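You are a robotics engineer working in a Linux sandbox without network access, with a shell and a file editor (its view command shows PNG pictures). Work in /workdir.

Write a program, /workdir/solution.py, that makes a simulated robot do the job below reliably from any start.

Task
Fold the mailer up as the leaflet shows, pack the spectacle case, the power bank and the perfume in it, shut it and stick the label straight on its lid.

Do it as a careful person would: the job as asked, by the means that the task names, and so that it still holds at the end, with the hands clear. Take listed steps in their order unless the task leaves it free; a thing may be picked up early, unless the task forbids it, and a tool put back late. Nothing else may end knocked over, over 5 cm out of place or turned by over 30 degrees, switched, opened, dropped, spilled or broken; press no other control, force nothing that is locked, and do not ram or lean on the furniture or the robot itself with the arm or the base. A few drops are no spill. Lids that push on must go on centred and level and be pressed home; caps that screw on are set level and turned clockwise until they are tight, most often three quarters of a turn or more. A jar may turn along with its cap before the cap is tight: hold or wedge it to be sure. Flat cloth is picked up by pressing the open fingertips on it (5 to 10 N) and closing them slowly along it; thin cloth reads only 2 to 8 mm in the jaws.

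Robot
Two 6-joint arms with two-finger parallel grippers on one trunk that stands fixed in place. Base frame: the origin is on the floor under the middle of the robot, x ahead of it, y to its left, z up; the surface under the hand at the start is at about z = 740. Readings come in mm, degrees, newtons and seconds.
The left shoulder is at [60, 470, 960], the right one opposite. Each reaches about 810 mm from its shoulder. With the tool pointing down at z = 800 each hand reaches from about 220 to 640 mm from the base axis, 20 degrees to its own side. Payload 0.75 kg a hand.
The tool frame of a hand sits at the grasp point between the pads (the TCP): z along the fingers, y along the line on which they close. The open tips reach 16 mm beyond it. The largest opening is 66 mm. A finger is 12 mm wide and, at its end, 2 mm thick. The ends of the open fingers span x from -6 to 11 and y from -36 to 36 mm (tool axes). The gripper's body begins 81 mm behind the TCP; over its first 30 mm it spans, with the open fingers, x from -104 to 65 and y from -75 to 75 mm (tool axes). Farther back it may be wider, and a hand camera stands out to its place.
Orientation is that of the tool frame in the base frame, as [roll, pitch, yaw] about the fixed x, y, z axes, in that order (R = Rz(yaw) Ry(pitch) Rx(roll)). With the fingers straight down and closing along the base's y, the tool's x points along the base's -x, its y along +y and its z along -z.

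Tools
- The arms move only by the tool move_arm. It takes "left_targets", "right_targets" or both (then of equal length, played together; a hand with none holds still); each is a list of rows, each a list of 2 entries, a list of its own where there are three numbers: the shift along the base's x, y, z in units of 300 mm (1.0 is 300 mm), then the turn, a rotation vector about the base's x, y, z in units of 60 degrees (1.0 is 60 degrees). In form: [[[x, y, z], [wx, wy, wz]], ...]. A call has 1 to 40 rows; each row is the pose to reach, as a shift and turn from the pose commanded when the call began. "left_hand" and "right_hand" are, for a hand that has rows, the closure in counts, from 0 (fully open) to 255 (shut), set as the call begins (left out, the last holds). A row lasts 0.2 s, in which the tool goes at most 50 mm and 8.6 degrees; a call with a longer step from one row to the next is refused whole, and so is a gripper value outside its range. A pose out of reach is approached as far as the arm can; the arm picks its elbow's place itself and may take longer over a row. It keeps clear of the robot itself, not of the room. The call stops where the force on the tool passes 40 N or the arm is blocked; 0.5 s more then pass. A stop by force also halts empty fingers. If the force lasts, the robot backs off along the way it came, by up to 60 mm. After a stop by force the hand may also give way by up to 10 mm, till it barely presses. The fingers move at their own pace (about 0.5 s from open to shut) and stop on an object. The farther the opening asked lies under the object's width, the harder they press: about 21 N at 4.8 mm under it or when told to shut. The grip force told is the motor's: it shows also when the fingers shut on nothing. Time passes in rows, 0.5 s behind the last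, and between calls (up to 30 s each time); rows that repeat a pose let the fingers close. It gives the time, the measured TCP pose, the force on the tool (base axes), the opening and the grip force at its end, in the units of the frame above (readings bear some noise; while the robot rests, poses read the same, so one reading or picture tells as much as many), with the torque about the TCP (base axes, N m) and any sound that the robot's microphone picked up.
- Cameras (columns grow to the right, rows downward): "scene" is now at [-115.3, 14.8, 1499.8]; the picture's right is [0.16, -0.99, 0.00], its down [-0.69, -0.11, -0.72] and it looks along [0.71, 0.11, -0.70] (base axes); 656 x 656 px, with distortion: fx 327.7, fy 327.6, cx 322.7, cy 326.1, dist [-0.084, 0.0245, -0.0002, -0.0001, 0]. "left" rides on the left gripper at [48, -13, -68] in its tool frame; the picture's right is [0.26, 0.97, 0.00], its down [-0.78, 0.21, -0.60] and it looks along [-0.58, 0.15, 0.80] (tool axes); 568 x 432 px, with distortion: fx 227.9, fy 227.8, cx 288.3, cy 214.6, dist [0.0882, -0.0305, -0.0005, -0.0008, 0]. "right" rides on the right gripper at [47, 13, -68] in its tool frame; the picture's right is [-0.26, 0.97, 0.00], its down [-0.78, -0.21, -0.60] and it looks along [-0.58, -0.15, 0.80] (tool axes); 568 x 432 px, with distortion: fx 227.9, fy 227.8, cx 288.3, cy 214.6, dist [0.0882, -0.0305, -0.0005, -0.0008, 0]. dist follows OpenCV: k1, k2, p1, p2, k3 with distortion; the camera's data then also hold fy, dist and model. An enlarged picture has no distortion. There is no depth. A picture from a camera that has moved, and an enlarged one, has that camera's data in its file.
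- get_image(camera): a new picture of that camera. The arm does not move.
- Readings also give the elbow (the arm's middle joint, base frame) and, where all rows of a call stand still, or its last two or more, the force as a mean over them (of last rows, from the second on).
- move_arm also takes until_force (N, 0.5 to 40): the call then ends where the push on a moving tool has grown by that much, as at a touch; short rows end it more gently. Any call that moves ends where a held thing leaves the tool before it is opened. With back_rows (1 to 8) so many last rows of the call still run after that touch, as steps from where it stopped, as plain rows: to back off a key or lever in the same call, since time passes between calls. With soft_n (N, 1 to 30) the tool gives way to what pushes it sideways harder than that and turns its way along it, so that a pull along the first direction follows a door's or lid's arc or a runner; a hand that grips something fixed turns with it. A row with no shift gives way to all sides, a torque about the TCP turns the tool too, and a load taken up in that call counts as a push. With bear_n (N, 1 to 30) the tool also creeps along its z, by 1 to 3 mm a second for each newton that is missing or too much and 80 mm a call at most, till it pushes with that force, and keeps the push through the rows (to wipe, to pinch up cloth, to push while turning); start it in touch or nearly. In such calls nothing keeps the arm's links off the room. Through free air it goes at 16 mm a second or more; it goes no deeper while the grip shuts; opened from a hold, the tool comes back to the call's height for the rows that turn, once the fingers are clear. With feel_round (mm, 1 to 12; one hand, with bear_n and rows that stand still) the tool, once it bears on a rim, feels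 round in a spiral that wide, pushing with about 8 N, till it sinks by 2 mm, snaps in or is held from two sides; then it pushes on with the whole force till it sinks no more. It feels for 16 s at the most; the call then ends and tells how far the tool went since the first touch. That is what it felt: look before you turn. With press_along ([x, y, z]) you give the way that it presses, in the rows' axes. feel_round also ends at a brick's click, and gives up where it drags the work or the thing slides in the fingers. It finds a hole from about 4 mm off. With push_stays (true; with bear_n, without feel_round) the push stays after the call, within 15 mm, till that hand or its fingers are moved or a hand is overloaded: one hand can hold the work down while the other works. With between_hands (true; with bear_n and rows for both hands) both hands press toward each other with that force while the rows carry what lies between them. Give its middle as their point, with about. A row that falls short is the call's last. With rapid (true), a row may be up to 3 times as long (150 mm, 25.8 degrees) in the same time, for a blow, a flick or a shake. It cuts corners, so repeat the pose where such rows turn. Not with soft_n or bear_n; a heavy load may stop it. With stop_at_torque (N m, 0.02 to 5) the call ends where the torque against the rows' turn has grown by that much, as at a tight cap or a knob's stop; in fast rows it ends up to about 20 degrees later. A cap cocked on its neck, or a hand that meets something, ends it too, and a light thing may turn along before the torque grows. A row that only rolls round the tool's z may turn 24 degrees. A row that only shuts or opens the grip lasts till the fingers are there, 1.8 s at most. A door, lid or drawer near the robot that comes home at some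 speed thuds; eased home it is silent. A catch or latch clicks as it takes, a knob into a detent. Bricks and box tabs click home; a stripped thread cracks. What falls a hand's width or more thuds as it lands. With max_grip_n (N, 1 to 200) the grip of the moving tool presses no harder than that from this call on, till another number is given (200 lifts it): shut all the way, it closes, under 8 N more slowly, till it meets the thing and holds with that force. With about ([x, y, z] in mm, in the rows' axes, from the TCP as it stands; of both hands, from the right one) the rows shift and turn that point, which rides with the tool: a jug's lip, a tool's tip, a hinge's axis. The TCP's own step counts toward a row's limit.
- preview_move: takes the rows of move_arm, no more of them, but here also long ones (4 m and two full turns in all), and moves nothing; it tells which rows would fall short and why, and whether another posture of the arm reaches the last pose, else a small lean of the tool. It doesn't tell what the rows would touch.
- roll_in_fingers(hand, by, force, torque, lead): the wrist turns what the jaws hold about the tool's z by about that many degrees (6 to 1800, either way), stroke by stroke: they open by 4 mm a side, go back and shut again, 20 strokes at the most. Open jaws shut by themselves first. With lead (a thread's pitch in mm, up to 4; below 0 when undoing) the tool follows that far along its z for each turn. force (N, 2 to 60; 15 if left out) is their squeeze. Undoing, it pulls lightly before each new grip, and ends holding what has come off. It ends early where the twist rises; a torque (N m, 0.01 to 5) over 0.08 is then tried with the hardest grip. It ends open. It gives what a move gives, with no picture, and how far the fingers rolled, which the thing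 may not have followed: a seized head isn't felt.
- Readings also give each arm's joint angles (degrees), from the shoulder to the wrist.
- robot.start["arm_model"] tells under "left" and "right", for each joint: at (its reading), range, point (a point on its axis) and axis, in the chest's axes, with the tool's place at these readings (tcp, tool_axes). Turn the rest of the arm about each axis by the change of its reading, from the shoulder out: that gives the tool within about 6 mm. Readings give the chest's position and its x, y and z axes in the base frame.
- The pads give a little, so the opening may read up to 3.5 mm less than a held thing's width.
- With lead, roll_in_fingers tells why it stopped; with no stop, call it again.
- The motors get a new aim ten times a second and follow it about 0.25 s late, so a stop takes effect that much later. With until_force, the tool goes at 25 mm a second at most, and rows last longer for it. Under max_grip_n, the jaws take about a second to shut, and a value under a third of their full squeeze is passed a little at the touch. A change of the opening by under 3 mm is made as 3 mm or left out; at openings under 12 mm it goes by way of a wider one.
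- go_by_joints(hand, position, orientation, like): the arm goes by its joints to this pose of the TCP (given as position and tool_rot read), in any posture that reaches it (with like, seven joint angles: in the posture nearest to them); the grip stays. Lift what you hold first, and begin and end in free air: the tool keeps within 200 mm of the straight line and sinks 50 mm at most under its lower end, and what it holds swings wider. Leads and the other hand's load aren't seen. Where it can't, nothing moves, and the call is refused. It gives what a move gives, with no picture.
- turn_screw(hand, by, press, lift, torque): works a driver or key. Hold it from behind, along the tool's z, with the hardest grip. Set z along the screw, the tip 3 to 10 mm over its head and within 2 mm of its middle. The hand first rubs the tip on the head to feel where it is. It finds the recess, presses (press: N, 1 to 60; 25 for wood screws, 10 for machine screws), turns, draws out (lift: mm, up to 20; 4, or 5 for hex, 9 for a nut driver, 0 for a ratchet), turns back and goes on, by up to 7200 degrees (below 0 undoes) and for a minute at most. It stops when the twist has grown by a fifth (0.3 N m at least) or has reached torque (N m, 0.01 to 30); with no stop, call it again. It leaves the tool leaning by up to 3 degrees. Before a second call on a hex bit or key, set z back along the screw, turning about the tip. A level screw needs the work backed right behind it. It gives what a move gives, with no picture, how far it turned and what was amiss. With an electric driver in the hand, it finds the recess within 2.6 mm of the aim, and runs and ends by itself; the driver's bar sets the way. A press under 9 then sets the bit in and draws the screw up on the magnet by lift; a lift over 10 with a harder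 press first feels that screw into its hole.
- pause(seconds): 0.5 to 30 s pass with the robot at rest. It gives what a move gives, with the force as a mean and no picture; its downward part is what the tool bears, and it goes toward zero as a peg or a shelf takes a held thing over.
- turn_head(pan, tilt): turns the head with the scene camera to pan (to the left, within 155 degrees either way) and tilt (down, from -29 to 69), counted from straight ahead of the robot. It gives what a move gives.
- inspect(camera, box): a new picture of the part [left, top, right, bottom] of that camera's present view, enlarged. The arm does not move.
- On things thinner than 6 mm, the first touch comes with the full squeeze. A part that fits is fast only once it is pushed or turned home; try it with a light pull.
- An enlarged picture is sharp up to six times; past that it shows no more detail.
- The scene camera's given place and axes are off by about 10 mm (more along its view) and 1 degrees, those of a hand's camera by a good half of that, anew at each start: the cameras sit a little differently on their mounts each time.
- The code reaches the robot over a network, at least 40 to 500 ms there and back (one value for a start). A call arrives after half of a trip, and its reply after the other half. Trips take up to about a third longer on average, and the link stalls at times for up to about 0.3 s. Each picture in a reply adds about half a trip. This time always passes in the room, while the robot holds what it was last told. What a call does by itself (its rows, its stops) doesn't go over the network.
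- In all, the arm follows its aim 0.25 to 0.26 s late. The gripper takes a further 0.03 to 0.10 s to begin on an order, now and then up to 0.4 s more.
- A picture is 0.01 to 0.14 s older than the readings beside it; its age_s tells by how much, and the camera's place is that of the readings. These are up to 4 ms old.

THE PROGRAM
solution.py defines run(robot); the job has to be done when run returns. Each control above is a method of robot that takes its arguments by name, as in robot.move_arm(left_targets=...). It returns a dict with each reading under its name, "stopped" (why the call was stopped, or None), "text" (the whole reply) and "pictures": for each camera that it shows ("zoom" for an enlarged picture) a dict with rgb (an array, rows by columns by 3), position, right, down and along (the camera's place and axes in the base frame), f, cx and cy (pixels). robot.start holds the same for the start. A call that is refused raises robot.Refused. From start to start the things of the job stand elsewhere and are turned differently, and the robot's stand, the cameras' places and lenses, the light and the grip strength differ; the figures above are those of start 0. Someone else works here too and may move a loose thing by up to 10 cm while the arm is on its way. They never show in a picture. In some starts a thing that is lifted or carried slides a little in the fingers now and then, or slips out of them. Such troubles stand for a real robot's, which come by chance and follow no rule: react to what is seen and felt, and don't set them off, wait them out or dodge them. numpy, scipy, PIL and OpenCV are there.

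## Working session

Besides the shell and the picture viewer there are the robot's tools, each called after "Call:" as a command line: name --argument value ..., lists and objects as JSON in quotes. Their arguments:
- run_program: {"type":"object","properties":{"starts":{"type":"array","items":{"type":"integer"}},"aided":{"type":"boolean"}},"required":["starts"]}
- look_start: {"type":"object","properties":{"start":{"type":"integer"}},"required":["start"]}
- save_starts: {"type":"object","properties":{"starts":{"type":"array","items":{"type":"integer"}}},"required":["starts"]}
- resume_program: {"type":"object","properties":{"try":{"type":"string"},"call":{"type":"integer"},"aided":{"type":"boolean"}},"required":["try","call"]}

Start 0 reads:
t: 0.0
left_position: [385.9, 428.9, 1051.7]
left_tool_rot: [179.9, -0.7, 180.0]
left_force: [0.7, 0.1, -0.1]
left_moment: [-0.02, 0.01, -0.04]
left_finger_gap: 66.0
left_grip_force: 0.0
left_joint angles: [7.2, -5.4, 0.0, 97.9, 0.0, 88.2, 7.2]
left_elbow: [91.1, 465.9, 1263.9]
right_position: [286.0, 33.8, 979.5]
right_tool_rot: [-179.0, -0.4, -179.8]
right_force: [1.2, 1.0, 0.2]
right_moment: [-0.02, 0.04, -0.02]
right_finger_gap: 66.0
right_grip_force: 0.1
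right_joint angles: [65.8, 47.9, 0.0, 30.1, 0.0, 103.1, 65.6]
right_elbow: [167.1, -231.1, 1117.1]
chest position: [0.2, -0.1, 960.1]
chest axes: [[1.0, -0.0004, 0.0], [0.0004, 1.0, 0.0], [0.0, 0.0, 1.0]]
head pan, tilt: [9.1, 44.1]
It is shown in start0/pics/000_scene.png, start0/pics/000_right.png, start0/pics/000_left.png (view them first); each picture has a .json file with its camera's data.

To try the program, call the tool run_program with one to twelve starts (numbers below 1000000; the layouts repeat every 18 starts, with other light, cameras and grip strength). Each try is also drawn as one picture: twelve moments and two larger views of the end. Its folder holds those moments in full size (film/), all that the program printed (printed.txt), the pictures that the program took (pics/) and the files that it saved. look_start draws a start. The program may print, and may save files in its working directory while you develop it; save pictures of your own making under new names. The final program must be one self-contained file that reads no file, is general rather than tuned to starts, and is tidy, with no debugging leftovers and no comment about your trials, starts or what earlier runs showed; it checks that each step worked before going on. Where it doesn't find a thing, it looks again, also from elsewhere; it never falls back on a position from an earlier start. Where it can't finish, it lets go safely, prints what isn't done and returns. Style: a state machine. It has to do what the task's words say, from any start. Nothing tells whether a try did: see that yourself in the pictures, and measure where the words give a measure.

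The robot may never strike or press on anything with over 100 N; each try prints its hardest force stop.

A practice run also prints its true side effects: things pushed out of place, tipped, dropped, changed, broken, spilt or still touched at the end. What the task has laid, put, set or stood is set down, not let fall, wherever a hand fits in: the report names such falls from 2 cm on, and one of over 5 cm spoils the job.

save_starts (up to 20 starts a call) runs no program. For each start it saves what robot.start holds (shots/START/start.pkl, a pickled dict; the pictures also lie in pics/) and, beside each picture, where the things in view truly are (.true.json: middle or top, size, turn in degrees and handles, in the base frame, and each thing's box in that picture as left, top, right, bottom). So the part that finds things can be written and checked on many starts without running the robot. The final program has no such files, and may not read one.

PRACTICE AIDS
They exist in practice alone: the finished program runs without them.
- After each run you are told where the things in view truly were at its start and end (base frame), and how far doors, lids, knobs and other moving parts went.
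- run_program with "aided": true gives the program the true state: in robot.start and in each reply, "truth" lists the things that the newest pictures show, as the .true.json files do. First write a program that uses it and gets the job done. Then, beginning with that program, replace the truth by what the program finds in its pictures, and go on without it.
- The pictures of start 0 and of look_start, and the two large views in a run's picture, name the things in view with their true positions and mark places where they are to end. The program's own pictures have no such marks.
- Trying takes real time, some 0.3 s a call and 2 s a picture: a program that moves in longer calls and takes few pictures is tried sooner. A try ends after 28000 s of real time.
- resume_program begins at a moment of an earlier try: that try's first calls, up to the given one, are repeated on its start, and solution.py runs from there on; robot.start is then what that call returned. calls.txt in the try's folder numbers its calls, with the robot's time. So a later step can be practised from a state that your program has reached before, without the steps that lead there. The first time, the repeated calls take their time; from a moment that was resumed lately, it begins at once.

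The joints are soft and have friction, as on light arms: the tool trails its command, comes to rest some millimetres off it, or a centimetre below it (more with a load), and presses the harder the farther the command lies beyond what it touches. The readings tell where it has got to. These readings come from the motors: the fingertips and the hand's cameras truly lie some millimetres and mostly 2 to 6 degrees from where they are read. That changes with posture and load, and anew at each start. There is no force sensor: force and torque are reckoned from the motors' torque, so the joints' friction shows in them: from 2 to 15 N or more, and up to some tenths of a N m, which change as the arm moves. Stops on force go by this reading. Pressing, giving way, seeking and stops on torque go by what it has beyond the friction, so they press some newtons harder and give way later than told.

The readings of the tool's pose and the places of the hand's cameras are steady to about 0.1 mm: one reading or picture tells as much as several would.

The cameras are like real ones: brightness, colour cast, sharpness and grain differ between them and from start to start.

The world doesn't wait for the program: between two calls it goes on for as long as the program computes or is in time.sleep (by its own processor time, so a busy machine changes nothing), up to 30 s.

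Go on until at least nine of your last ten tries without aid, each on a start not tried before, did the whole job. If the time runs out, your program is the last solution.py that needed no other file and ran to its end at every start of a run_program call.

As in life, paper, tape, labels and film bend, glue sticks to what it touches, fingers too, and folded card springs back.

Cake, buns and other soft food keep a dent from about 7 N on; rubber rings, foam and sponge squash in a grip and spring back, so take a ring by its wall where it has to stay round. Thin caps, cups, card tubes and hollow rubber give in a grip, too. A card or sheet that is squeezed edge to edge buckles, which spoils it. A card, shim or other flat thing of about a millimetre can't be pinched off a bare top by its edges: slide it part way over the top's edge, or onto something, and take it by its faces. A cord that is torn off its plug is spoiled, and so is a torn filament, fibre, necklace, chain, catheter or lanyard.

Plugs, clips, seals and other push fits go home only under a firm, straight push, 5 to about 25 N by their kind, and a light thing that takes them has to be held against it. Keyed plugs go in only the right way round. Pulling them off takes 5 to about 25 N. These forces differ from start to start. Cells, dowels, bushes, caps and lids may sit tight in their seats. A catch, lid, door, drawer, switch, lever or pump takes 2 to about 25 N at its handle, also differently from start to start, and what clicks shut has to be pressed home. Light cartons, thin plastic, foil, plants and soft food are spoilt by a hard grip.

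```bash
cd /workdir; ls -laR . | head -50; cat start0/pics/*.json; nproc; free -g; python3 -c "import cv2, numpy, scipy; print(cv2.__version__, numpy.__version__, scipy.__version__)"
```

```text
.:
total 16
drwxr-xr-x  4 agent agent 4096 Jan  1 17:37 .
drwxr-xr-x 22 root  root  4096 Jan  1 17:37 ..
drwxr-xr-x  2 agent agent 4096 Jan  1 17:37 pics
drwxr-xr-x  3 agent agent 4096 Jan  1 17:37 start0

./pics:
total 8
drwxr-xr-x 2 agent agent 4096 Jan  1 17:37 .
drwxr-xr-x 4 agent agent 4096 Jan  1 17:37 ..

./start0:
total 12
drwxr-xr-x 3 agent agent 4096 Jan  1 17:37 .
drwxr-xr-x 4 agent agent 4096 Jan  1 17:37 ..
drwxr-xr-x 2 agent agent 4096 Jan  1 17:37 pics

./start0/pics:
total 1260
drwxr-xr-x 2 agent agent   4096 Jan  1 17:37 .
drwxr-xr-x 3 agent agent   4096 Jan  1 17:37 ..
-rw-r--r-- 1 agent agent    276 Jan  1  1970 000_left.json
-rw-r--r-- 1 agent agent 321551 Jan  1  1970 000_left.png
-rw-r--r-- 1 agent agent    277 Jan  1  1970 000_right.json
-rw-r--r-- 1 agent agent 352083 Jan  1  1970 000_right.png
-rw-r--r-- 1 agent agent    272 Jan  1  1970 000_scene.json
-rw-r--r-- 1 agent agent 589851 Jan  1  1970 000_scene.png
{"position": [338.6, 416.2, 1119.7], "right": [-0.2564, 0.9665, 0.0043], "down": [0.7819, 0.2048, 0.5889], "along": [0.5683, 0.1544, -0.8081], "f": 227.9, "cx": 288.3, "cy": 214.6, "fy": 227.8, "dist": [0.0882, -0.0305, -0.0005, -0.0008, 0], "model": "radial", "age_s": 0.102}{"position": [239.7, 48.3, 1047.9], "right": [0.2533, 0.9672, -0.0187], "down": [0.7798, -0.1927, 0.5955], "along": [0.5724, -0.1655, -0.8031], "f": 227.9, "cx": 288.3, "cy": 214.6, "fy": 227.8, "dist": [0.0882, -0.0305, -0.0005, -0.0008, 0], "model": "radial", "age_s": 0.129}{"position": [-115.3, 14.8, 1499.8], "right": [0.1583, -0.9874, 0.0], "down": [-0.6872, -0.1102, -0.718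], "along": [0.709, 0.1137, -0.696], "f": 327.7, "cx": 322.7, "cy": 326.1, "fy": 327.6, "dist": [-0.084, 0.0245, -0.0002, -0.0001, 0], "model": "radial", "age_s": 0.115}2
               total        used        free      shared  buff/cache   available
Mem:               3           0           3           0           0           3
Swap:              0           0           0
4.12.0 2.3.5 1.16.1
```

View /workdir/start0/pics/000_scene.png

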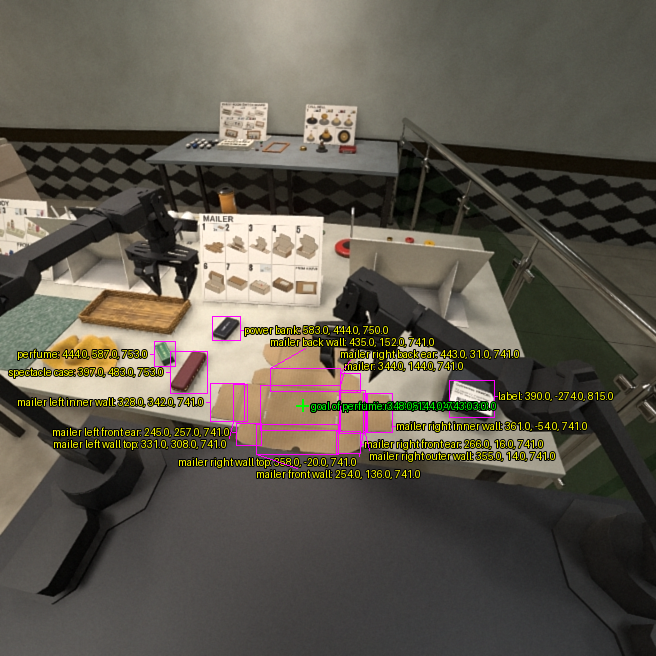

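View /workdir/start0/pics/000_right.png

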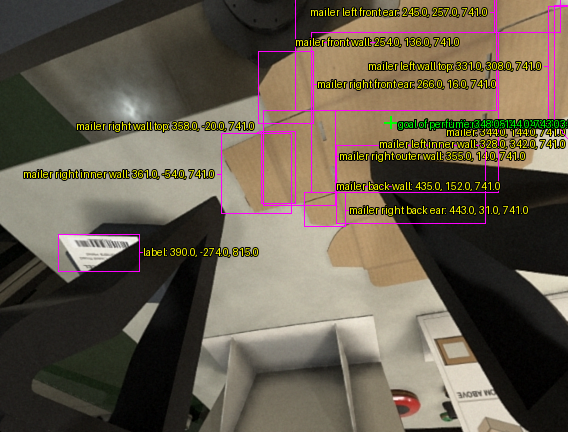

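View /workdir/start0/pics/000_left.png

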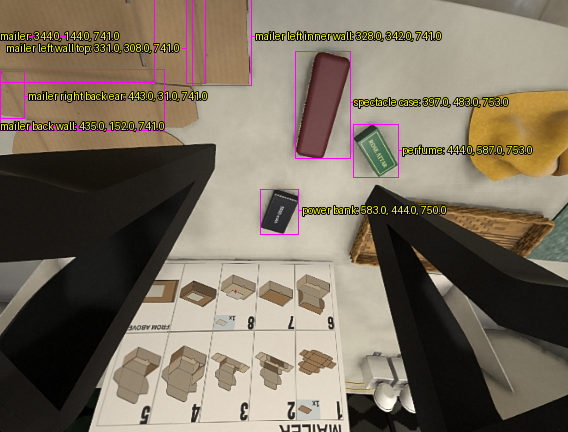

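Call:
save_starts --starts '[0,1,2,3,4,5,6,7,8,9,10,11,12,13,14,15,16,17]'

```text
shots/0: start.pkl, pics/000_scene.true.json, pics/000_right.true.json, pics/000_left.true.json
shots/1: start.pkl, pics/000_scene.true.json, pics/000_right.true.json, pics/000_left.true.json
shots/2: start.pkl, pics/000_scene.true.json, pics/000_right.true.json, pics/000_left.true.json
shots/3: start.pkl, pics/000_scene.true.json, pics/000_right.true.json, pics/000_left.true.json
shots/4: start.pkl, pics/000_scene.true.json, pics/000_right.true.json, pics/000_left.true.json
shots/5: start.pkl, pics/000_scene.true.json, pics/000_right.true.json, pics/000_left.true.json
shots/6: start.pkl, pics/000_scene.true.json, pics/000_right.true.json, pics/000_left.true.json
shots/7: start.pkl, pics/000_scene.true.json, pics/000_right.true.json, pics/000_left.true.json
shots/8: start.pkl, pics/000_scene.true.json, pics/000_right.true.json, pics/000_left.true.json
shots/9: start.pkl, pics/000_scene.true.json, pics/000_right.true.json, pics/000_left.true.json
shots/10: start.pkl, pics/000_scene.true.json, pics/000_right.true.json, pics/000_left.true.json
shots/11: start.pkl, pics/000_scene.true.json, pics/000_right.true.json, pics/000_left.true.json
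shots/12: start.pkl, pics/000_scene.true.json, pics/000_right.true.json, pics/000_left.true.json
shots/13: start.pkl, pics/000_scene.true.json, pics/000_right.true.json, pics/000_left.true.json
shots/14: start.pkl, pics/000_scene.true.json, pics/000_right.true.json, pics/000_left.true.json
shots/15: start.pkl, pics/000_scene.true.json, pics/000_right.true.json, pics/000_left.true.json
shots/16: start.pkl, pics/000_scene.true.json, pics/000_right.true.json, pics/000_left.true.json
shots/17: start.pkl, pics/000_scene.true.json, pics/000_right.true.json, pics/000_left.true.json
```

Call:
look_start --start 1

```text
t: 0.0
left_position: [353.6, 342.3, 1017.3]
left_tool_rot: [179.8, -0.8, -180.0]
left_force: [-0.1, 0.4, -0.1]
left_moment: [0.0, -0.04, 0.01]
left_finger_gap: 65.9
left_grip_force: 0.0
left_joint angles: [23.4, -6.2, 0.0, 105.3, 0.1, 81.7, 23.3]
left_elbow: [84.9, 459.1, 1265.0]
right_position: [287.6, 10.5, 947.3]
right_tool_rot: [-179.1, -0.5, -179.7]
right_force: [-0.2, -0.8, -0.4]
right_moment: [-0.05, 0.03, 0.01]
right_finger_gap: 65.9
right_grip_force: 0.0
right_joint angles: [64.7, 39.1, 0.0, 52.5, 0.1, 89.5, 64.3]
right_elbow: [161.1, -257.1, 1155.0]
chest position: [0.1, 0.0, 960.2]
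chest axes: [[1.0, 0.0, 0.0], [0.0, 1.0, 0.0], [0.0, 0.0, 1.0]]
head pan, tilt: [3.6, 65.1]
pictures: runs/002_start1/pics/000_scene.png, runs/002_start1/pics/000_right.png, runs/002_start1/pics/000_left.png
```

```bash
cd /workdir; ls -R shots/0 runs; cat shots/0/pics/000_scene.true.json | python3 -m json.tool --compact; python3 -c "
import pickle
s=pickle.load(open('shots/0/start.pkl','rb'))
for k,v in s.items():
    if k=='pictures':
        for c,p in v.items():
            print(c,{a:(b if a!='rgb' else b.shape) for a,b in p.items()})
    else: print(k,':',v)
"
```

```text
runs:
002_start1

runs/002_start1:
pics

runs/002_start1/pics:
000_left.json
000_left.png
000_right.json
000_right.png
000_scene.json
000_scene.png

shots/0:
pics
start.pkl

shots/0/pics:
000_left.json
000_left.png
000_left.true.json
000_right.json
000_right.png
000_right.true.json
000_scene.json
000_scene.png
000_scene.true.json
{"time_s":0.0,"things":[{"name":"mailer","centre":[344.0,144.0,741.0],"size":[196.0,118.0,3.0],"yaw":-85.0,"tilt":0,"foot_top_z":[740.0,743.0],"box":[260,385,340,430]},{"name":"spectacle case","centre":[397.0,483.0,753.0],"size":[135.0,48.0,26.0],"yaw":-3.0,"tilt":0,"foot_top_z":[740.0,766.0],"box":[170,351,207,393]},{"name":"mailer inside","top":[348.0,144.0,743.0],"size":[152.0,91.0],"yaw":-85.0},{"name":"power bank","centre":[583.0,444.0,750.0],"size":[85.0,50.0,20.0],"yaw":-13.0,"tilt":0,"foot_top_z":[740.0,760.0],"box":[212,316,240,340]},{"name":"perfume","centre":[444.0,587.0,753.0],"size":[75.0,34.0,26.0],"yaw":47.0,"tilt":0,"foot_top_z":[740.0,766.0],"box":[154,341,175,366]},{"name":"label","centre":[390.0,-274.0,815.0],"size":[100.0,66.0,0.0],"yaw":-107.0,"tilt":0,"foot_top_z":[815.0,816.0],"box":[449,380,494,417]},{"name":"mailer right front ear","centre":[266.0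,16.0,741.0],"handles":[[271.0,-5.0,741.0]],"moves":"turns","axis":[-1.0,-0.08,0.0],"pivot":[261.0,42.0,741.0],"now":-0.0,"shut_open":[90.0,0.0],"box":[336,431,360,453]},{"name":"mailer right outer wall","centre":[355.0,14.0,741.0],"moves":"turns","axis":[-1.0,-0.08,0.0],"pivot":[353.0,46.0,741.0],"now":-0.0,"shut_open":[90.0,0.0],"box":[339,390,365,433]},{"name":"mailer right wall top","centre":[358.0,-20.0,741.0],"moves":"turns","axis":[-1.0,-0.08,0.0],"pivot":[358.0,-17.0,741.0],"now":0.0,"shut_open":[90.0,0.0],"box":[363,393,367,431]},{"name":"mailer right inner wall","centre":[361.0,-54.0,741.0],"handles":[[363.0,-78.0,741.0]],"moves":"turns","axis":[-1.0,-0.08,0.0],"pivot":[359.0,-24.0,741.0],"now":0.0,"shut_open":[90.0,0.0],"box":[366,393,392,432]},{"name":"mailer front wall","centre":[254.0,136.0,741.0],"moves":"turns","axis":[-0.08,1.0,0.0],"pivot":[286.0,139.0,741.0],"now":-0.0,"shut_open":[90.0,0.0],"box":[256,424,338,454]},{"name":"mailer right back ear","centre":[443.0,31.0,741.0],"handles":[[441.0,10.0,741.0]],"moves":"turns","axis":[-1.0,-0.08,0.0],"pivot":[443.0,57.0,741.0],"now":0.0,"shut_open":[90.0,0.0],"box":[340,373,360,392]},{"name":"mailer back wall","centre":[435.0,152.0,741.0],"moves":"turns","axis":[0.08,-1.0,0.0],"pivot":[403.0,149.0,741.0],"now":-0.0,"shut_open":[90.0,0.0],"box":[270,368,340,391]},{"name":"mailer left inner wall","centre":[328.0,342.0,741.0],"handles":[[326.0,366.0,741.0]],"moves":"turns","axis":[1.0,0.08,0.0],"pivot":[330.0,311.0,741.0],"now":0.0,"shut_open":[90.0,0.0],"box":[210,383,244,421]},{"name":"mailer left front ear","centre":[245.0,257.0,741.0],"handles":[[247.0,278.0,741.0]],"moves":"turns","axis":[1.0,0.08,0.0],"pivot":[245.0,231.0,741.0],"now":-0.0,"shut_open":[90.0,0.0],"box":[236,423,261,445]},{"name":"mailer left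 wall top","centre":[331.0,308.0,741.0],"moves":"turns","axis":[1.0,0.08,0.0],"pivot":[331.0,305.0,741.0],"now":0.0,"shut_open":[90.0,0.0],"box":[233,384,247,421]}]}
stopped : None
text : t: 0.0
left_position: [385.9, 428.9, 1051.7]
left_tool_rot: [179.9, -0.7, 180.0]
left_force: [0.7, 0.1, -0.1]
left_moment: [-0.02, 0.01, -0.04]
left_finger_gap: 66.0
left_grip_force: 0.0
left_joint angles: [7.2, -5.4, 0.0, 97.9, 0.0, 88.2, 7.2]
left_elbow: [91.1, 465.9, 1263.9]
right_position: [286.0, 33.8, 979.5]
right_tool_rot: [-179.0, -0.4, -179.8]
right_force: [1.2, 1.0, 0.2]
right_moment: [-0.02, 0.04, -0.02]
right_finger_gap: 66.0
right_grip_force: 0.1
right_joint angles: [65.8, 47.9, 0.0, 30.1, 0.0, 103.1, 65.6]
right_elbow: [167.1, -231.1, 1117.1]
chest position: [0.2, -0.1, 960.1]
chest axes: [[1.0, -0.0004, 0.0], [0.0004, 1.0, 0.0], [0.0, 0.0, 1.0]]
head pan, tilt: [9.1, 44.1]
t : 0.0
left_position : [385.9, 428.9, 1051.7]
left_tool_rot : [179.9, -0.7, 180.0]
left_force : [0.7, 0.1, -0.1]
left_moment : [-0.02, 0.01, -0.04]
left_finger_gap : 66.0
left_grip_force : 0.0
left_joint angles : [7.2, -5.4, 0.0, 97.9, 0.0, 88.2, 7.2]
left_elbow : [91.1, 465.9, 1263.9]
right_position : [286.0, 33.8, 979.5]
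right_tool_rot : [-179.0, -0.4, -179.8]
right_force : [1.2, 1.0, 0.2]
right_moment : [-0.02, 0.04, -0.02]
right_finger_gap : 66.0
right_grip_force : 0.1
right_joint angles : [65.8, 47.9, 0.0, 30.1, 0.0, 103.1, 65.6]
right_elbow : [167.1, -231.1, 1117.1]
chest position : [0.2, -0.1, 960.1]
chest axes : [[1.0, -0.0004, 0.0], [0.0004, 1.0, 0.0], [0.0, 0.0, 1.0]]
head pan, tilt : [9.1, 44.1]
scene {'position': array([-115.3,   14.8, 1499.8]), 'right': array([ 0.1583, -0.9874,  0.    ]), 'down': array([-0.6872, -0.1102, -0.718 ]), 'along': array([ 0.709 ,  0.1137, -0.696 ]), 'f': 327.7, 'cx': 322.7, 'cy': 326.1, 'fy': 327.6, 'dist': array([-0.084 ,  0.0245, -0.0002, -0.0001,  0.    ]), 'model': 'radial', 'age_s': 0.115, 'rgb': (656, 656, 3)}
right {'position': array([ 239.7,   48.3, 1047.9]), 'right': array([ 0.2533,  0.9672, -0.0187]), 'down': array([ 0.7798, -0.1927,  0.5955]), 'along': array([ 0.5724, -0.1655, -0.8031]), 'f': 227.9, 'cx': 288.3, 'cy': 214.6, 'fy': 227.8, 'dist': array([ 0.0882, -0.0305, -0.0005, -0.0008,  0.    ]), 'model': 'radial', 'age_s': 0.129, 'rgb': (432, 568, 3)}
left {'position': array([ 338.6,  416.2, 1119.7]), 'right': array([-0.2564,  0.9665,  0.0043]), 'down': array([0.7819, 0.2048, 0.5889]), 'along': array([ 0.5683,  0.1544, -0.8081]), 'f': 227.9, 'cx': 288.3, 'cy': 214.6, 'fy': 227.8, 'dist': array([ 0.0882, -0.0305, -0.0005, -0.0008,  0.    ]), 'model': 'radial', 'age_s': 0.102, 'rgb': (432, 568, 3)}
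arm_model : {'left': {'at': [7.17, -5.42, 0.0, 97.9, -0.03, 88.24, 7.18], 'range': [[-175.0, 175.0], [-104.0, 70.0], [0.0, 0.0], [2.0, 178.0], [-175.0, 175.0], [-105.0, 126.0], [-175.0, 175.0]], 'point': [[60.0, 470.0, -48.0], [60.0, 470.0, 0.0], [60.0, 470.0, 0.0], [90.7, 466.1, 304.3], [289.0, 441.2, 295.6], [388.1, 428.7, 291.3], [386.8, 429.0, 186.6]], 'axis': [[0.0, 0.0, -1.0], [0.1248, 0.9922, 0.0], [0.0, 0.0, 0.0], [0.1248, 0.9922, 0.0], [-0.9913, 0.1247, 0.0433], [0.1248, 0.9922, 0.0006], [0.0124, -0.0021, 0.9999]], 'slides': [False, False, False, False, False, False, False], 'tcp': [385.7, 429.2, 91.6], 'tool_axes': [[-0.9999, -0.001, 0.0116], [-0.001, 1.0, 0.0021], [-0.0116, 0.0021, -0.9999]]}, 'right': {'at': [65.83, 47.91, 0.0, 30.12, 0.02, 103.06, 65.59], 'range': [[-175.0, 175.0], [-104.0, 70.0], [0.0, 0.0], [2.0, 178.0], [-175.0, 175.0], [-105.0, 126.0], [-175.0, 175.0]], 'point': [[60.0, -470.0, -48.1], [60.0, -470.0, 0.0], [60.0, -470.0, 0.0], [167.5, -230.5, 156.9], [247.6, -52.0, 198.4], [287.7, 37.3, 219.1], [286.8, 35.5, 114.4]], 'axis': [[0.0, 0.0, 1.0], [-0.9123, 0.4094, 0.0], [0.0, 0.0, 0.0], [-0.9123, 0.4094, 0.0], [0.4005, 0.8925, 0.2073], [-0.9124, 0.4094, 0.0003], [-0.0081, -0.0172, -0.9998]], 'slides': [False, False, False, False, False, False, False], 'tcp': [286.1, 33.8, 19.4], 'tool_axes': [[-1.0, -0.0035, 0.0073], [-0.0036, 0.9998, -0.0172], [-0.0073, -0.0172, -0.9998]]}}
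```

View /workdir/runs/002_start1/pics/000_scene.png

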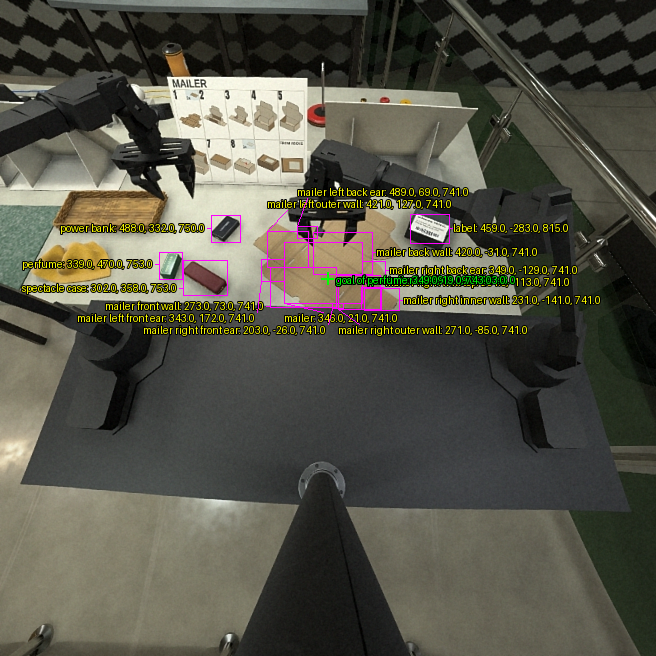

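```bash
cd /workdir; cat > summ.py <<'EOF'
import json,pickle
for s in range(18):
    T={}
    for c in ['scene','left','right']:
        for t in json.load(open(f'shots/{s}/pics/000_{c}.true.json'))['things']:
            T[t['name']]=t
    st=pickle.load(open(f'shots/{s}/start.pkl','rb'))
    print('==',s,'head',st['head pan, tilt'],'L',st['left_position'],'R',st['right_position'], 'cam',st['pictures']['scene']['position'], st['pictures']['scene']['f'], st['chest position'])
    for n in ['mailer','mailer inside','spectacle case','power bank','perfume','label']:
        t=T.get(n)
        if t: print('   ',n,t.get('centre',t.get('top')),t['size'],t['yaw'])
    print('    other',[n for n in T if not n.startswith('mailer') and n not in ['spectacle case','power bank','perfume','label']])
EOF
python3 summ.py
```

```text
== 0 head [9.1, 44.1] L [385.9, 428.9, 1051.7] R [286.0, 33.8, 979.5] cam [-115.3   14.8 1499.8] 327.7 [0.2, -0.1, 960.1]
    mailer [344.0, 144.0, 741.0] [196.0, 118.0, 3.0] -85.0
    mailer inside [348.0, 144.0, 743.0] [152.0, 91.0] -85.0
    spectacle case [397.0, 483.0, 753.0] [135.0, 48.0, 26.0] -3.0
    power bank [583.0, 444.0, 750.0] [85.0, 50.0, 20.0] -13.0
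    perfume [444.0, 587.0, 753.0] [75.0, 34.0, 26.0] 47.0
    label [390.0, -274.0, 815.0] [100.0, 66.0, 0.0] -107.0
    other []
== 1 head [3.6, 65.1] L [353.6, 342.3, 1017.3] R [287.6, 10.5, 947.3] cam [-140.2    4.2 1470.2] 293.9 [0.1, 0.0, 960.2]
    mailer [346.0, 21.0, 741.0] [196.0, 118.0, 3.0] -125.0
    mailer inside [349.0, 19.0, 743.0] [152.0, 91.0] -125.0
    spectacle case [302.0, 358.0, 753.0] [135.0, 48.0, 26.0] -120.0
    power bank [488.0, 332.0, 750.0] [85.0, 50.0, 20.0] 152.0
    perfume [339.0, 470.0, 753.0] [75.0, 34.0, 26.0] -4.0
    label [459.0, -283.0, 815.0] [100.0, 66.0, 0.0] -114.0
    other []
== 2 head [-0.7, 45.7] L [365.7, 408.0, 985.2] R [286.3, -35.4, 1068.9] cam [-1.1580e+02 -1.1000e+00  1.4972e+03] 316.2 [0.1, -0.0, 960.0]
    mailer [344.0, 54.0, 741.0] [196.0, 118.0, 3.0] -122.0
    mailer inside [348.0, 52.0, 743.0] [152.0, 91.0] -122.0
    spectacle case [277.0, 335.0, 753.0] [135.0, 48.0, 26.0] 34.0
    power bank [510.0, 309.0, 750.0] [85.0, 50.0, 20.0] -66.0
    perfume [420.0, 437.0, 753.0] [75.0, 34.0, 26.0] -8.0
    label [381.0, -315.0, 815.0] [100.0, 66.0, 0.0] -85.0
    other []
== 3 head [0.2, 63.5] L [477.4, 352.9, 993.9] R [347.8, -57.1, 1019.1] cam [-1.3770e+02  3.0000e-01  1.4722e+03] 371.0 [0.0, 0.0, 960.1]
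    mailer [309.0, -7.0, 741.0] [196.0, 118.0, 3.0] -96.0
    mailer inside [313.0, -7.0, 743.0] [152.0, 91.0] -96.0
    spectacle case [217.0, 361.0, 753.0] [135.0, 48.0, 26.0] -99.0
    power bank [442.0, 404.0, 750.0] [85.0, 50.0, 20.0] -12.0
    perfume [319.0, 371.0, 753.0] [75.0, 34.0, 26.0] -9.0
    label [383.0, -374.0, 815.0] [100.0, 66.0, 0.0] -81.0
    other []
== 4 head [11.9, 55.9] L [328.0, 403.5, 1078.4] R [288.6, -1.3, 1043.0] cam [-129.1   16.5 1482. ] 276.8 [-0.1, 0.1, 960.1]
    mailer [301.0, 92.0, 741.0] [196.0, 118.0, 3.0] -123.0
    mailer inside [304.0, 90.0, 743.0] [152.0, 91.0] -123.0
    spectacle case [262.0, 385.0, 753.0] [135.0, 48.0, 26.0] -46.0
    power bank [494.0, 305.0, 750.0] [85.0, 50.0, 20.0] 157.0
    perfume [409.0, 396.0, 753.0] [75.0, 34.0, 26.0] 144.0
    label [434.0, -290.0, 815.0] [100.0, 66.0, 0.0] -127.0
    other []
== 5 head [4.7, 52.9] L [399.9, 409.3, 1008.6] R [349.8, -42.6, 985.0] cam [-124.     6.9 1486.2] 340.8 [0.1, 0.0, 959.9]
    mailer [298.0, 5.0, 741.0] [196.0, 118.0, 3.0] -68.0
    mailer inside [302.0, 6.0, 743.0] [152.0, 91.0] -68.0
    spectacle case [339.0, 521.0, 753.0] [135.0, 48.0, 26.0] 92.0
    power bank [429.0, 335.0, 750.0] [85.0, 50.0, 20.0] 102.0
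    perfume [271.0, 335.0, 753.0] [75.0, 34.0, 26.0] -89.0
    label [349.0, -355.0, 815.0] [100.0, 66.0, 0.0] -51.0
    other []
== 6 head [6.7, 46.4] L [331.8, 410.6, 984.6] R [288.3, -13.2, 1046.2] cam [-117.    10.7 1496.2] 340.2 [-0.1, 0.0, 960.0]
    mailer [369.0, 126.0, 741.0] [196.0, 118.0, 3.0] -71.0
    mailer inside [373.0, 128.0, 743.0] [152.0, 91.0] -71.0
    spectacle case [462.0, 477.0, 753.0] [135.0, 48.0, 26.0] -73.0
    power bank [581.0, 508.0, 750.0] [85.0, 50.0, 20.0] 36.0
    perfume [414.0, 356.0, 753.0] [75.0, 34.0, 26.0] 7.0
    label [566.0, -286.0, 815.0] [100.0, 66.0, 0.0] -59.0
    other []
== 7 head [-1.0, 55.3] L [305.0, 327.7, 1062.5] R [287.2, -30.5, 1074.4] cam [-1.2670e+02 -1.3000e+00  1.4828e+03] 353.8 [0.1, -0.1, 959.9]
    mailer [281.0, 89.0, 741.0] [196.0, 118.0, 3.0] -102.0
    mailer inside [285.0, 88.0, 743.0] [152.0, 91.0] -102.0
    spectacle case [409.0, 370.0, 753.0] [135.0, 48.0, 26.0] 28.0
    power bank [546.0, 279.0, 750.0] [85.0, 50.0, 20.0] -176.0
    perfume [550.0, 370.0, 753.0] [75.0, 34.0, 26.0] -109.0
    label [240.0, -293.0, 815.0] [100.0, 66.0, 0.0] -127.0
    other []
== 8 head [5.1, 57.4] L [435.7, 390.3, 994.6] R [280.7, -64.7, 1074.5] cam [-129.7    6.9 1479.9] 276.6 [-0.2, 0.0, 959.9]
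    mailer [331.0, 29.0, 741.0] [196.0, 118.0, 3.0] -85.0
    mailer inside [335.0, 29.0, 743.0] [152.0, 91.0] -85.0
    spectacle case [365.0, 404.0, 753.0] [135.0, 48.0, 26.0] -94.0
    power bank [522.0, 293.0, 750.0] [85.0, 50.0, 20.0] -154.0
    perfume [411.0, 292.0, 753.0] [75.0, 34.0, 26.0] -17.0
    label [397.0, -391.0, 815.0] [100.0, 66.0, 0.0] -86.0
    other []
== 9 head [3.7, 62.7] L [391.7, 452.6, 1015.0] R [349.9, -37.7, 971.7] cam [-136.7    4.6 1473.1] 350.2 [0.0, 0.1, 960.0]
    mailer [306.0, 65.0, 741.0] [196.0, 118.0, 3.0] -69.0
    mailer inside [310.0, 67.0, 743.0] [152.0, 91.0] -69.0
    spectacle case [258.0, 424.0, 753.0] [135.0, 48.0, 26.0] 137.0
    power bank [503.0, 293.0, 750.0] [85.0, 50.0, 20.0] -141.0
    perfume [396.0, 396.0, 753.0] [75.0, 34.0, 26.0] -116.0
    label [423.0, -341.0, 815.0] [100.0, 66.0, 0.0] -122.0
    other []
== 10 head [5.1, 61.9] L [386.6, 455.0, 1074.9] R [286.7, -26.9, 1018.6] cam [-135.7    6.4 1474.1] 340.0 [-0.1, 0.1, 960.2]
    mailer [291.0, 51.0, 741.0] [196.0, 118.0, 3.0] -63.0
    mailer inside [295.0, 52.0, 743.0] [152.0, 91.0] -63.0
    spectacle case [265.0, 437.0, 753.0] [135.0, 48.0, 26.0] -57.0
    power bank [524.0, 357.0, 750.0] [85.0, 50.0, 20.0] 55.0
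    perfume [383.0, 372.0, 753.0] [75.0, 34.0, 26.0] -74.0
    label [314.0, -356.0, 815.0] [100.0, 66.0, 0.0] -76.0
    other []
== 11 head [1.0, 49.5] L [332.9, 329.6, 1038.7] R [286.7, -30.4, 1062.2] cam [-119.8    1.6 1491.3] 291.6 [-0.1, 0.0, 960.1]
    mailer [349.0, 44.0, 741.0] [196.0, 118.0, 3.0] -104.0
    mailer inside [353.0, 43.0, 743.0] [152.0, 91.0] -104.0
    spectacle case [306.0, 334.0, 753.0] [135.0, 48.0, 26.0] -75.0
    power bank [323.0, 476.0, 750.0] [85.0, 50.0, 20.0] -71.0
    perfume [502.0, 343.0, 753.0] [75.0, 34.0, 26.0] 135.0
    label [390.0, -415.0, 815.0] [100.0, 66.0, 0.0] -93.0
    other []
== 12 head [5.6, 56.9] L [411.2, 295.1, 974.4] R [288.0, -7.5, 948.2] cam [-129.     7.6 1480.6] 320.3 [0.1, -0.1, 959.8]
    mailer [276.0, -5.0, 741.0] [196.0, 118.0, 3.0] -111.0
    mailer inside [279.0, -7.0, 743.0] [152.0, 91.0] -111.0
    spectacle case [269.0, 399.0, 753.0] [135.0, 48.0, 26.0] 73.0
    power bank [377.0, 296.0, 750.0] [85.0, 50.0, 20.0] -68.0
    perfume [478.0, 317.0, 753.0] [75.0, 34.0, 26.0] 19.0
    label [338.0, -317.0, 815.0] [100.0, 66.0, 0.0] -95.0
    other []
== 13 head [3.0, 62.6] L [362.1, 207.3, 980.7] R [343.7, -77.7, 1016.7] cam [-136.5    3.8 1473.2] 277.2 [-0.1, 0.1, 960.0]
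    mailer [326.0, -34.0, 741.0] [196.0, 118.0, 3.0] -72.0
    mailer inside [330.0, -32.0, 743.0] [152.0, 91.0] -72.0
    spectacle case [337.0, 348.0, 753.0] [135.0, 48.0, 26.0] 132.0
    power bank [473.0, 287.0, 750.0] [85.0, 50.0, 20.0] -10.0
    perfume [461.0, 374.0, 753.0] [75.0, 34.0, 26.0] 42.0
    label [500.0, -374.0, 815.0] [100.0, 66.0, 0.0] -80.0
    other []
== 14 head [-0.9, 57.3] L [340.0, 317.1, 990.0] R [349.4, -42.3, 972.4] cam [-1.2920e+02 -1.2000e+00  1.4801e+03] 364.0 [0.0, 0.0, 960.0]
    mailer [314.0, 44.0, 741.0] [196.0, 118.0, 3.0] -90.0
    mailer inside [318.0, 44.0, 743.0] [152.0, 91.0] -90.0
    spectacle case [255.0, 351.0, 753.0] [135.0, 48.0, 26.0] 158.0
    power bank [389.0, 314.0, 750.0] [85.0, 50.0, 20.0] -65.0
    perfume [465.0, 435.0, 753.0] [75.0, 34.0, 26.0] 62.0
    label [266.0, -387.0, 815.0] [100.0, 66.0, 0.0] -79.0
    other []
== 15 head [5.9, 51.3] L [382.1, 276.9, 980.3] R [351.8, -26.9, 993.6] cam [-122.2    8.9 1488.6] 316.8 [0.0, -0.0, 960.1]
    mailer [329.0, -27.0, 741.0] [196.0, 118.0, 3.0] -114.0
    mailer inside [333.0, -28.0, 743.0] [152.0, 91.0] -114.0
    spectacle case [297.0, 434.0, 753.0] [135.0, 48.0, 26.0] -55.0
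    power bank [483.0, 304.0, 750.0] [85.0, 50.0, 20.0] -77.0
    perfume [530.0, 454.0, 753.0] [75.0, 34.0, 26.0] 145.0
    label [422.0, -345.0, 815.0] [100.0, 66.0, 0.0] -92.0
    other []
== 16 head [4.2, 62.0] L [350.2, 381.1, 1053.6] R [348.9, -49.3, 1009.4] cam [-135.8    5.3 1473.9] 317.7 [-0.0, -0.0, 960.0]
    mailer [349.0, 13.0, 741.0] [196.0, 118.0, 3.0] -66.0
    mailer inside [353.0, 15.0, 743.0] [152.0, 91.0] -66.0
    spectacle case [306.0, 339.0, 753.0] [135.0, 48.0, 26.0] 79.0
    power bank [329.0, 466.0, 750.0] [85.0, 50.0, 20.0] -4.0
    perfume [436.0, 431.0, 753.0] [75.0, 34.0, 26.0] 30.0
    label [488.0, -305.0, 815.0] [100.0, 66.0, 0.0] -113.0
    other []
== 17 head [7.9, 63.7] L [332.4, 292.6, 1064.0] R [287.0, -8.3, 948.1] cam [-138.7    9.6 1471.9] 300.2 [0.1, 0.1, 960.0]
    mailer [318.0, -25.0, 741.0] [196.0, 118.0, 3.0] -108.0
    mailer inside [322.0, -26.0, 743.0] [152.0, 91.0] -108.0
    spectacle case [269.0, 387.0, 753.0] [135.0, 48.0, 26.0] 93.0
    power bank [475.0, 303.0, 750.0] [85.0, 50.0, 20.0] -125.0
    perfume [416.0, 458.0, 753.0] [75.0, 34.0, 26.0] -27.0
    label [471.0, -312.0, 815.0] [100.0, 66.0, 0.0] -54.0
    other []
```

```bash
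cd /workdir; python3 -c "
import pickle,numpy as np
from PIL import Image
ims=[pickle.load(open(f'shots/{s}/start.pkl','rb'))['pictures']['scene']['rgb'] for s in range(18)]
for k in range(3):
    a=ims[6*k:6*k+6]
    Image.fromarray(np.vstack([np.hstack(a[:3]),np.hstack(a[3:])])).save(f'pics/all{k}.png')
"
```

```text
(no output)
```

View /workdir/pics/all0.png

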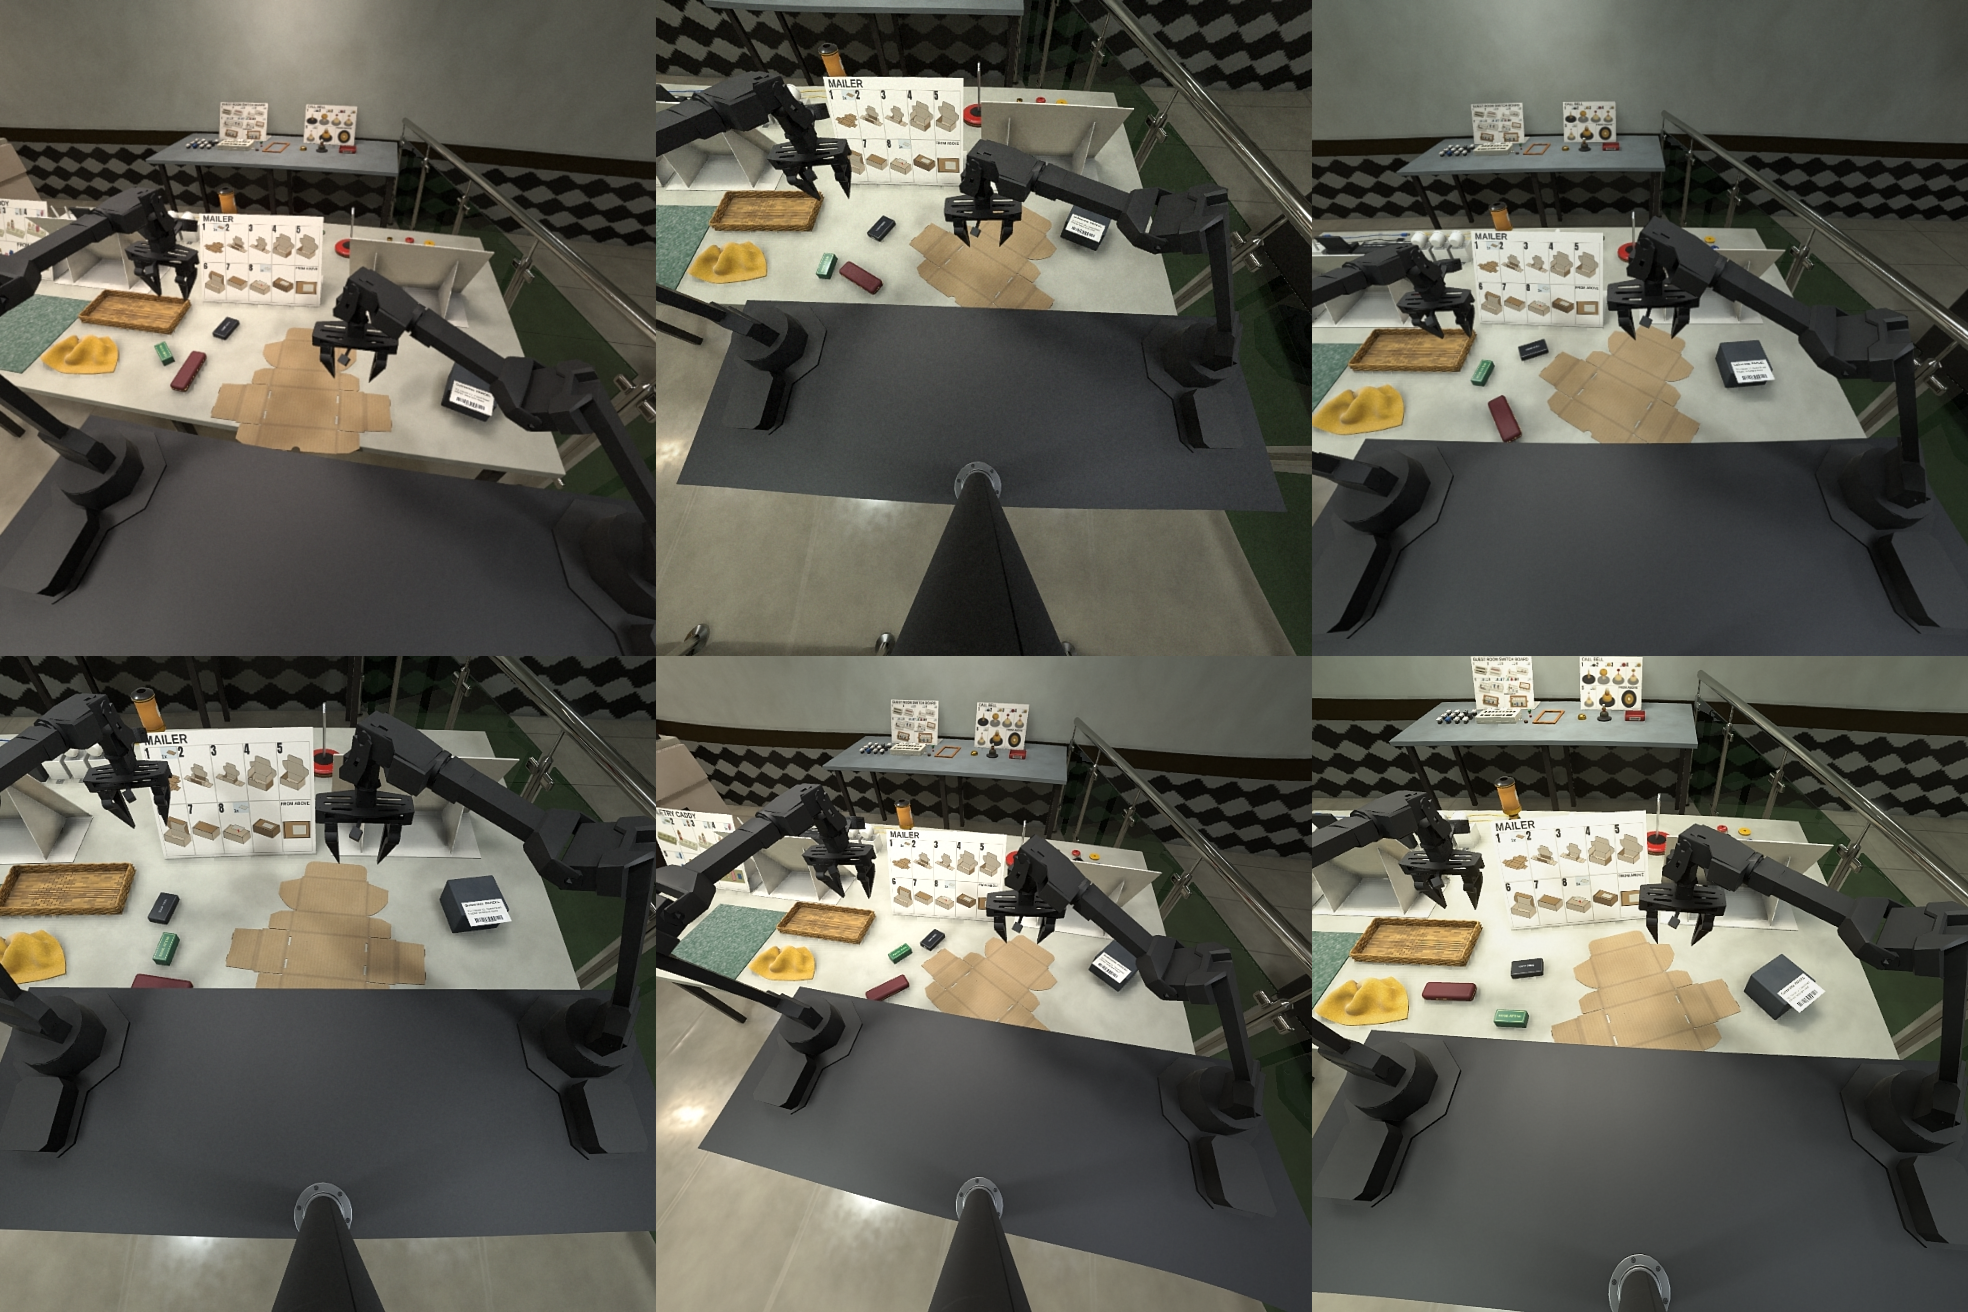

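```bash
cd /workdir; cat > solution.py <<'EOF'
import numpy as np, json, pickle
from PIL import Image
def run(robot):
    s=robot.start
    print(s.keys())
    # move right hand aside
    rows=[[[0,-0.13*(i+1),0.03*(i+1)],[0,0,0]] for i in range(6)]
    rowsl=[[[-0.03*(i+1),0.06*(i+1),0.02*(i+1)],[0,0,0]] for i in range(6)]
    r=robot.move_arm(left_targets=rowsl,right_targets=rows)
    print(r['text'])
    print(r.keys())
    r=robot.get_image(camera='scene')
    for t in r['truth'] if isinstance(r['truth'],list) else r['truth']['things']: print(t)
    for b in ([195,205,330,315],[195,215,265,265],[255,215,325,265],[195,258,265,308],[255,258,325,308],[200,300,400,470],[430,360,510,440],[140,300,250,410]):
        r=robot.inspect(camera='scene',box=b)
        p=r['pictures']['zoom']
        print({k:(v if k!='rgb' else v.shape) for k,v in p.items()}, r['t'] if 't' in r else None)
EOF
```

```text
(no output)
```

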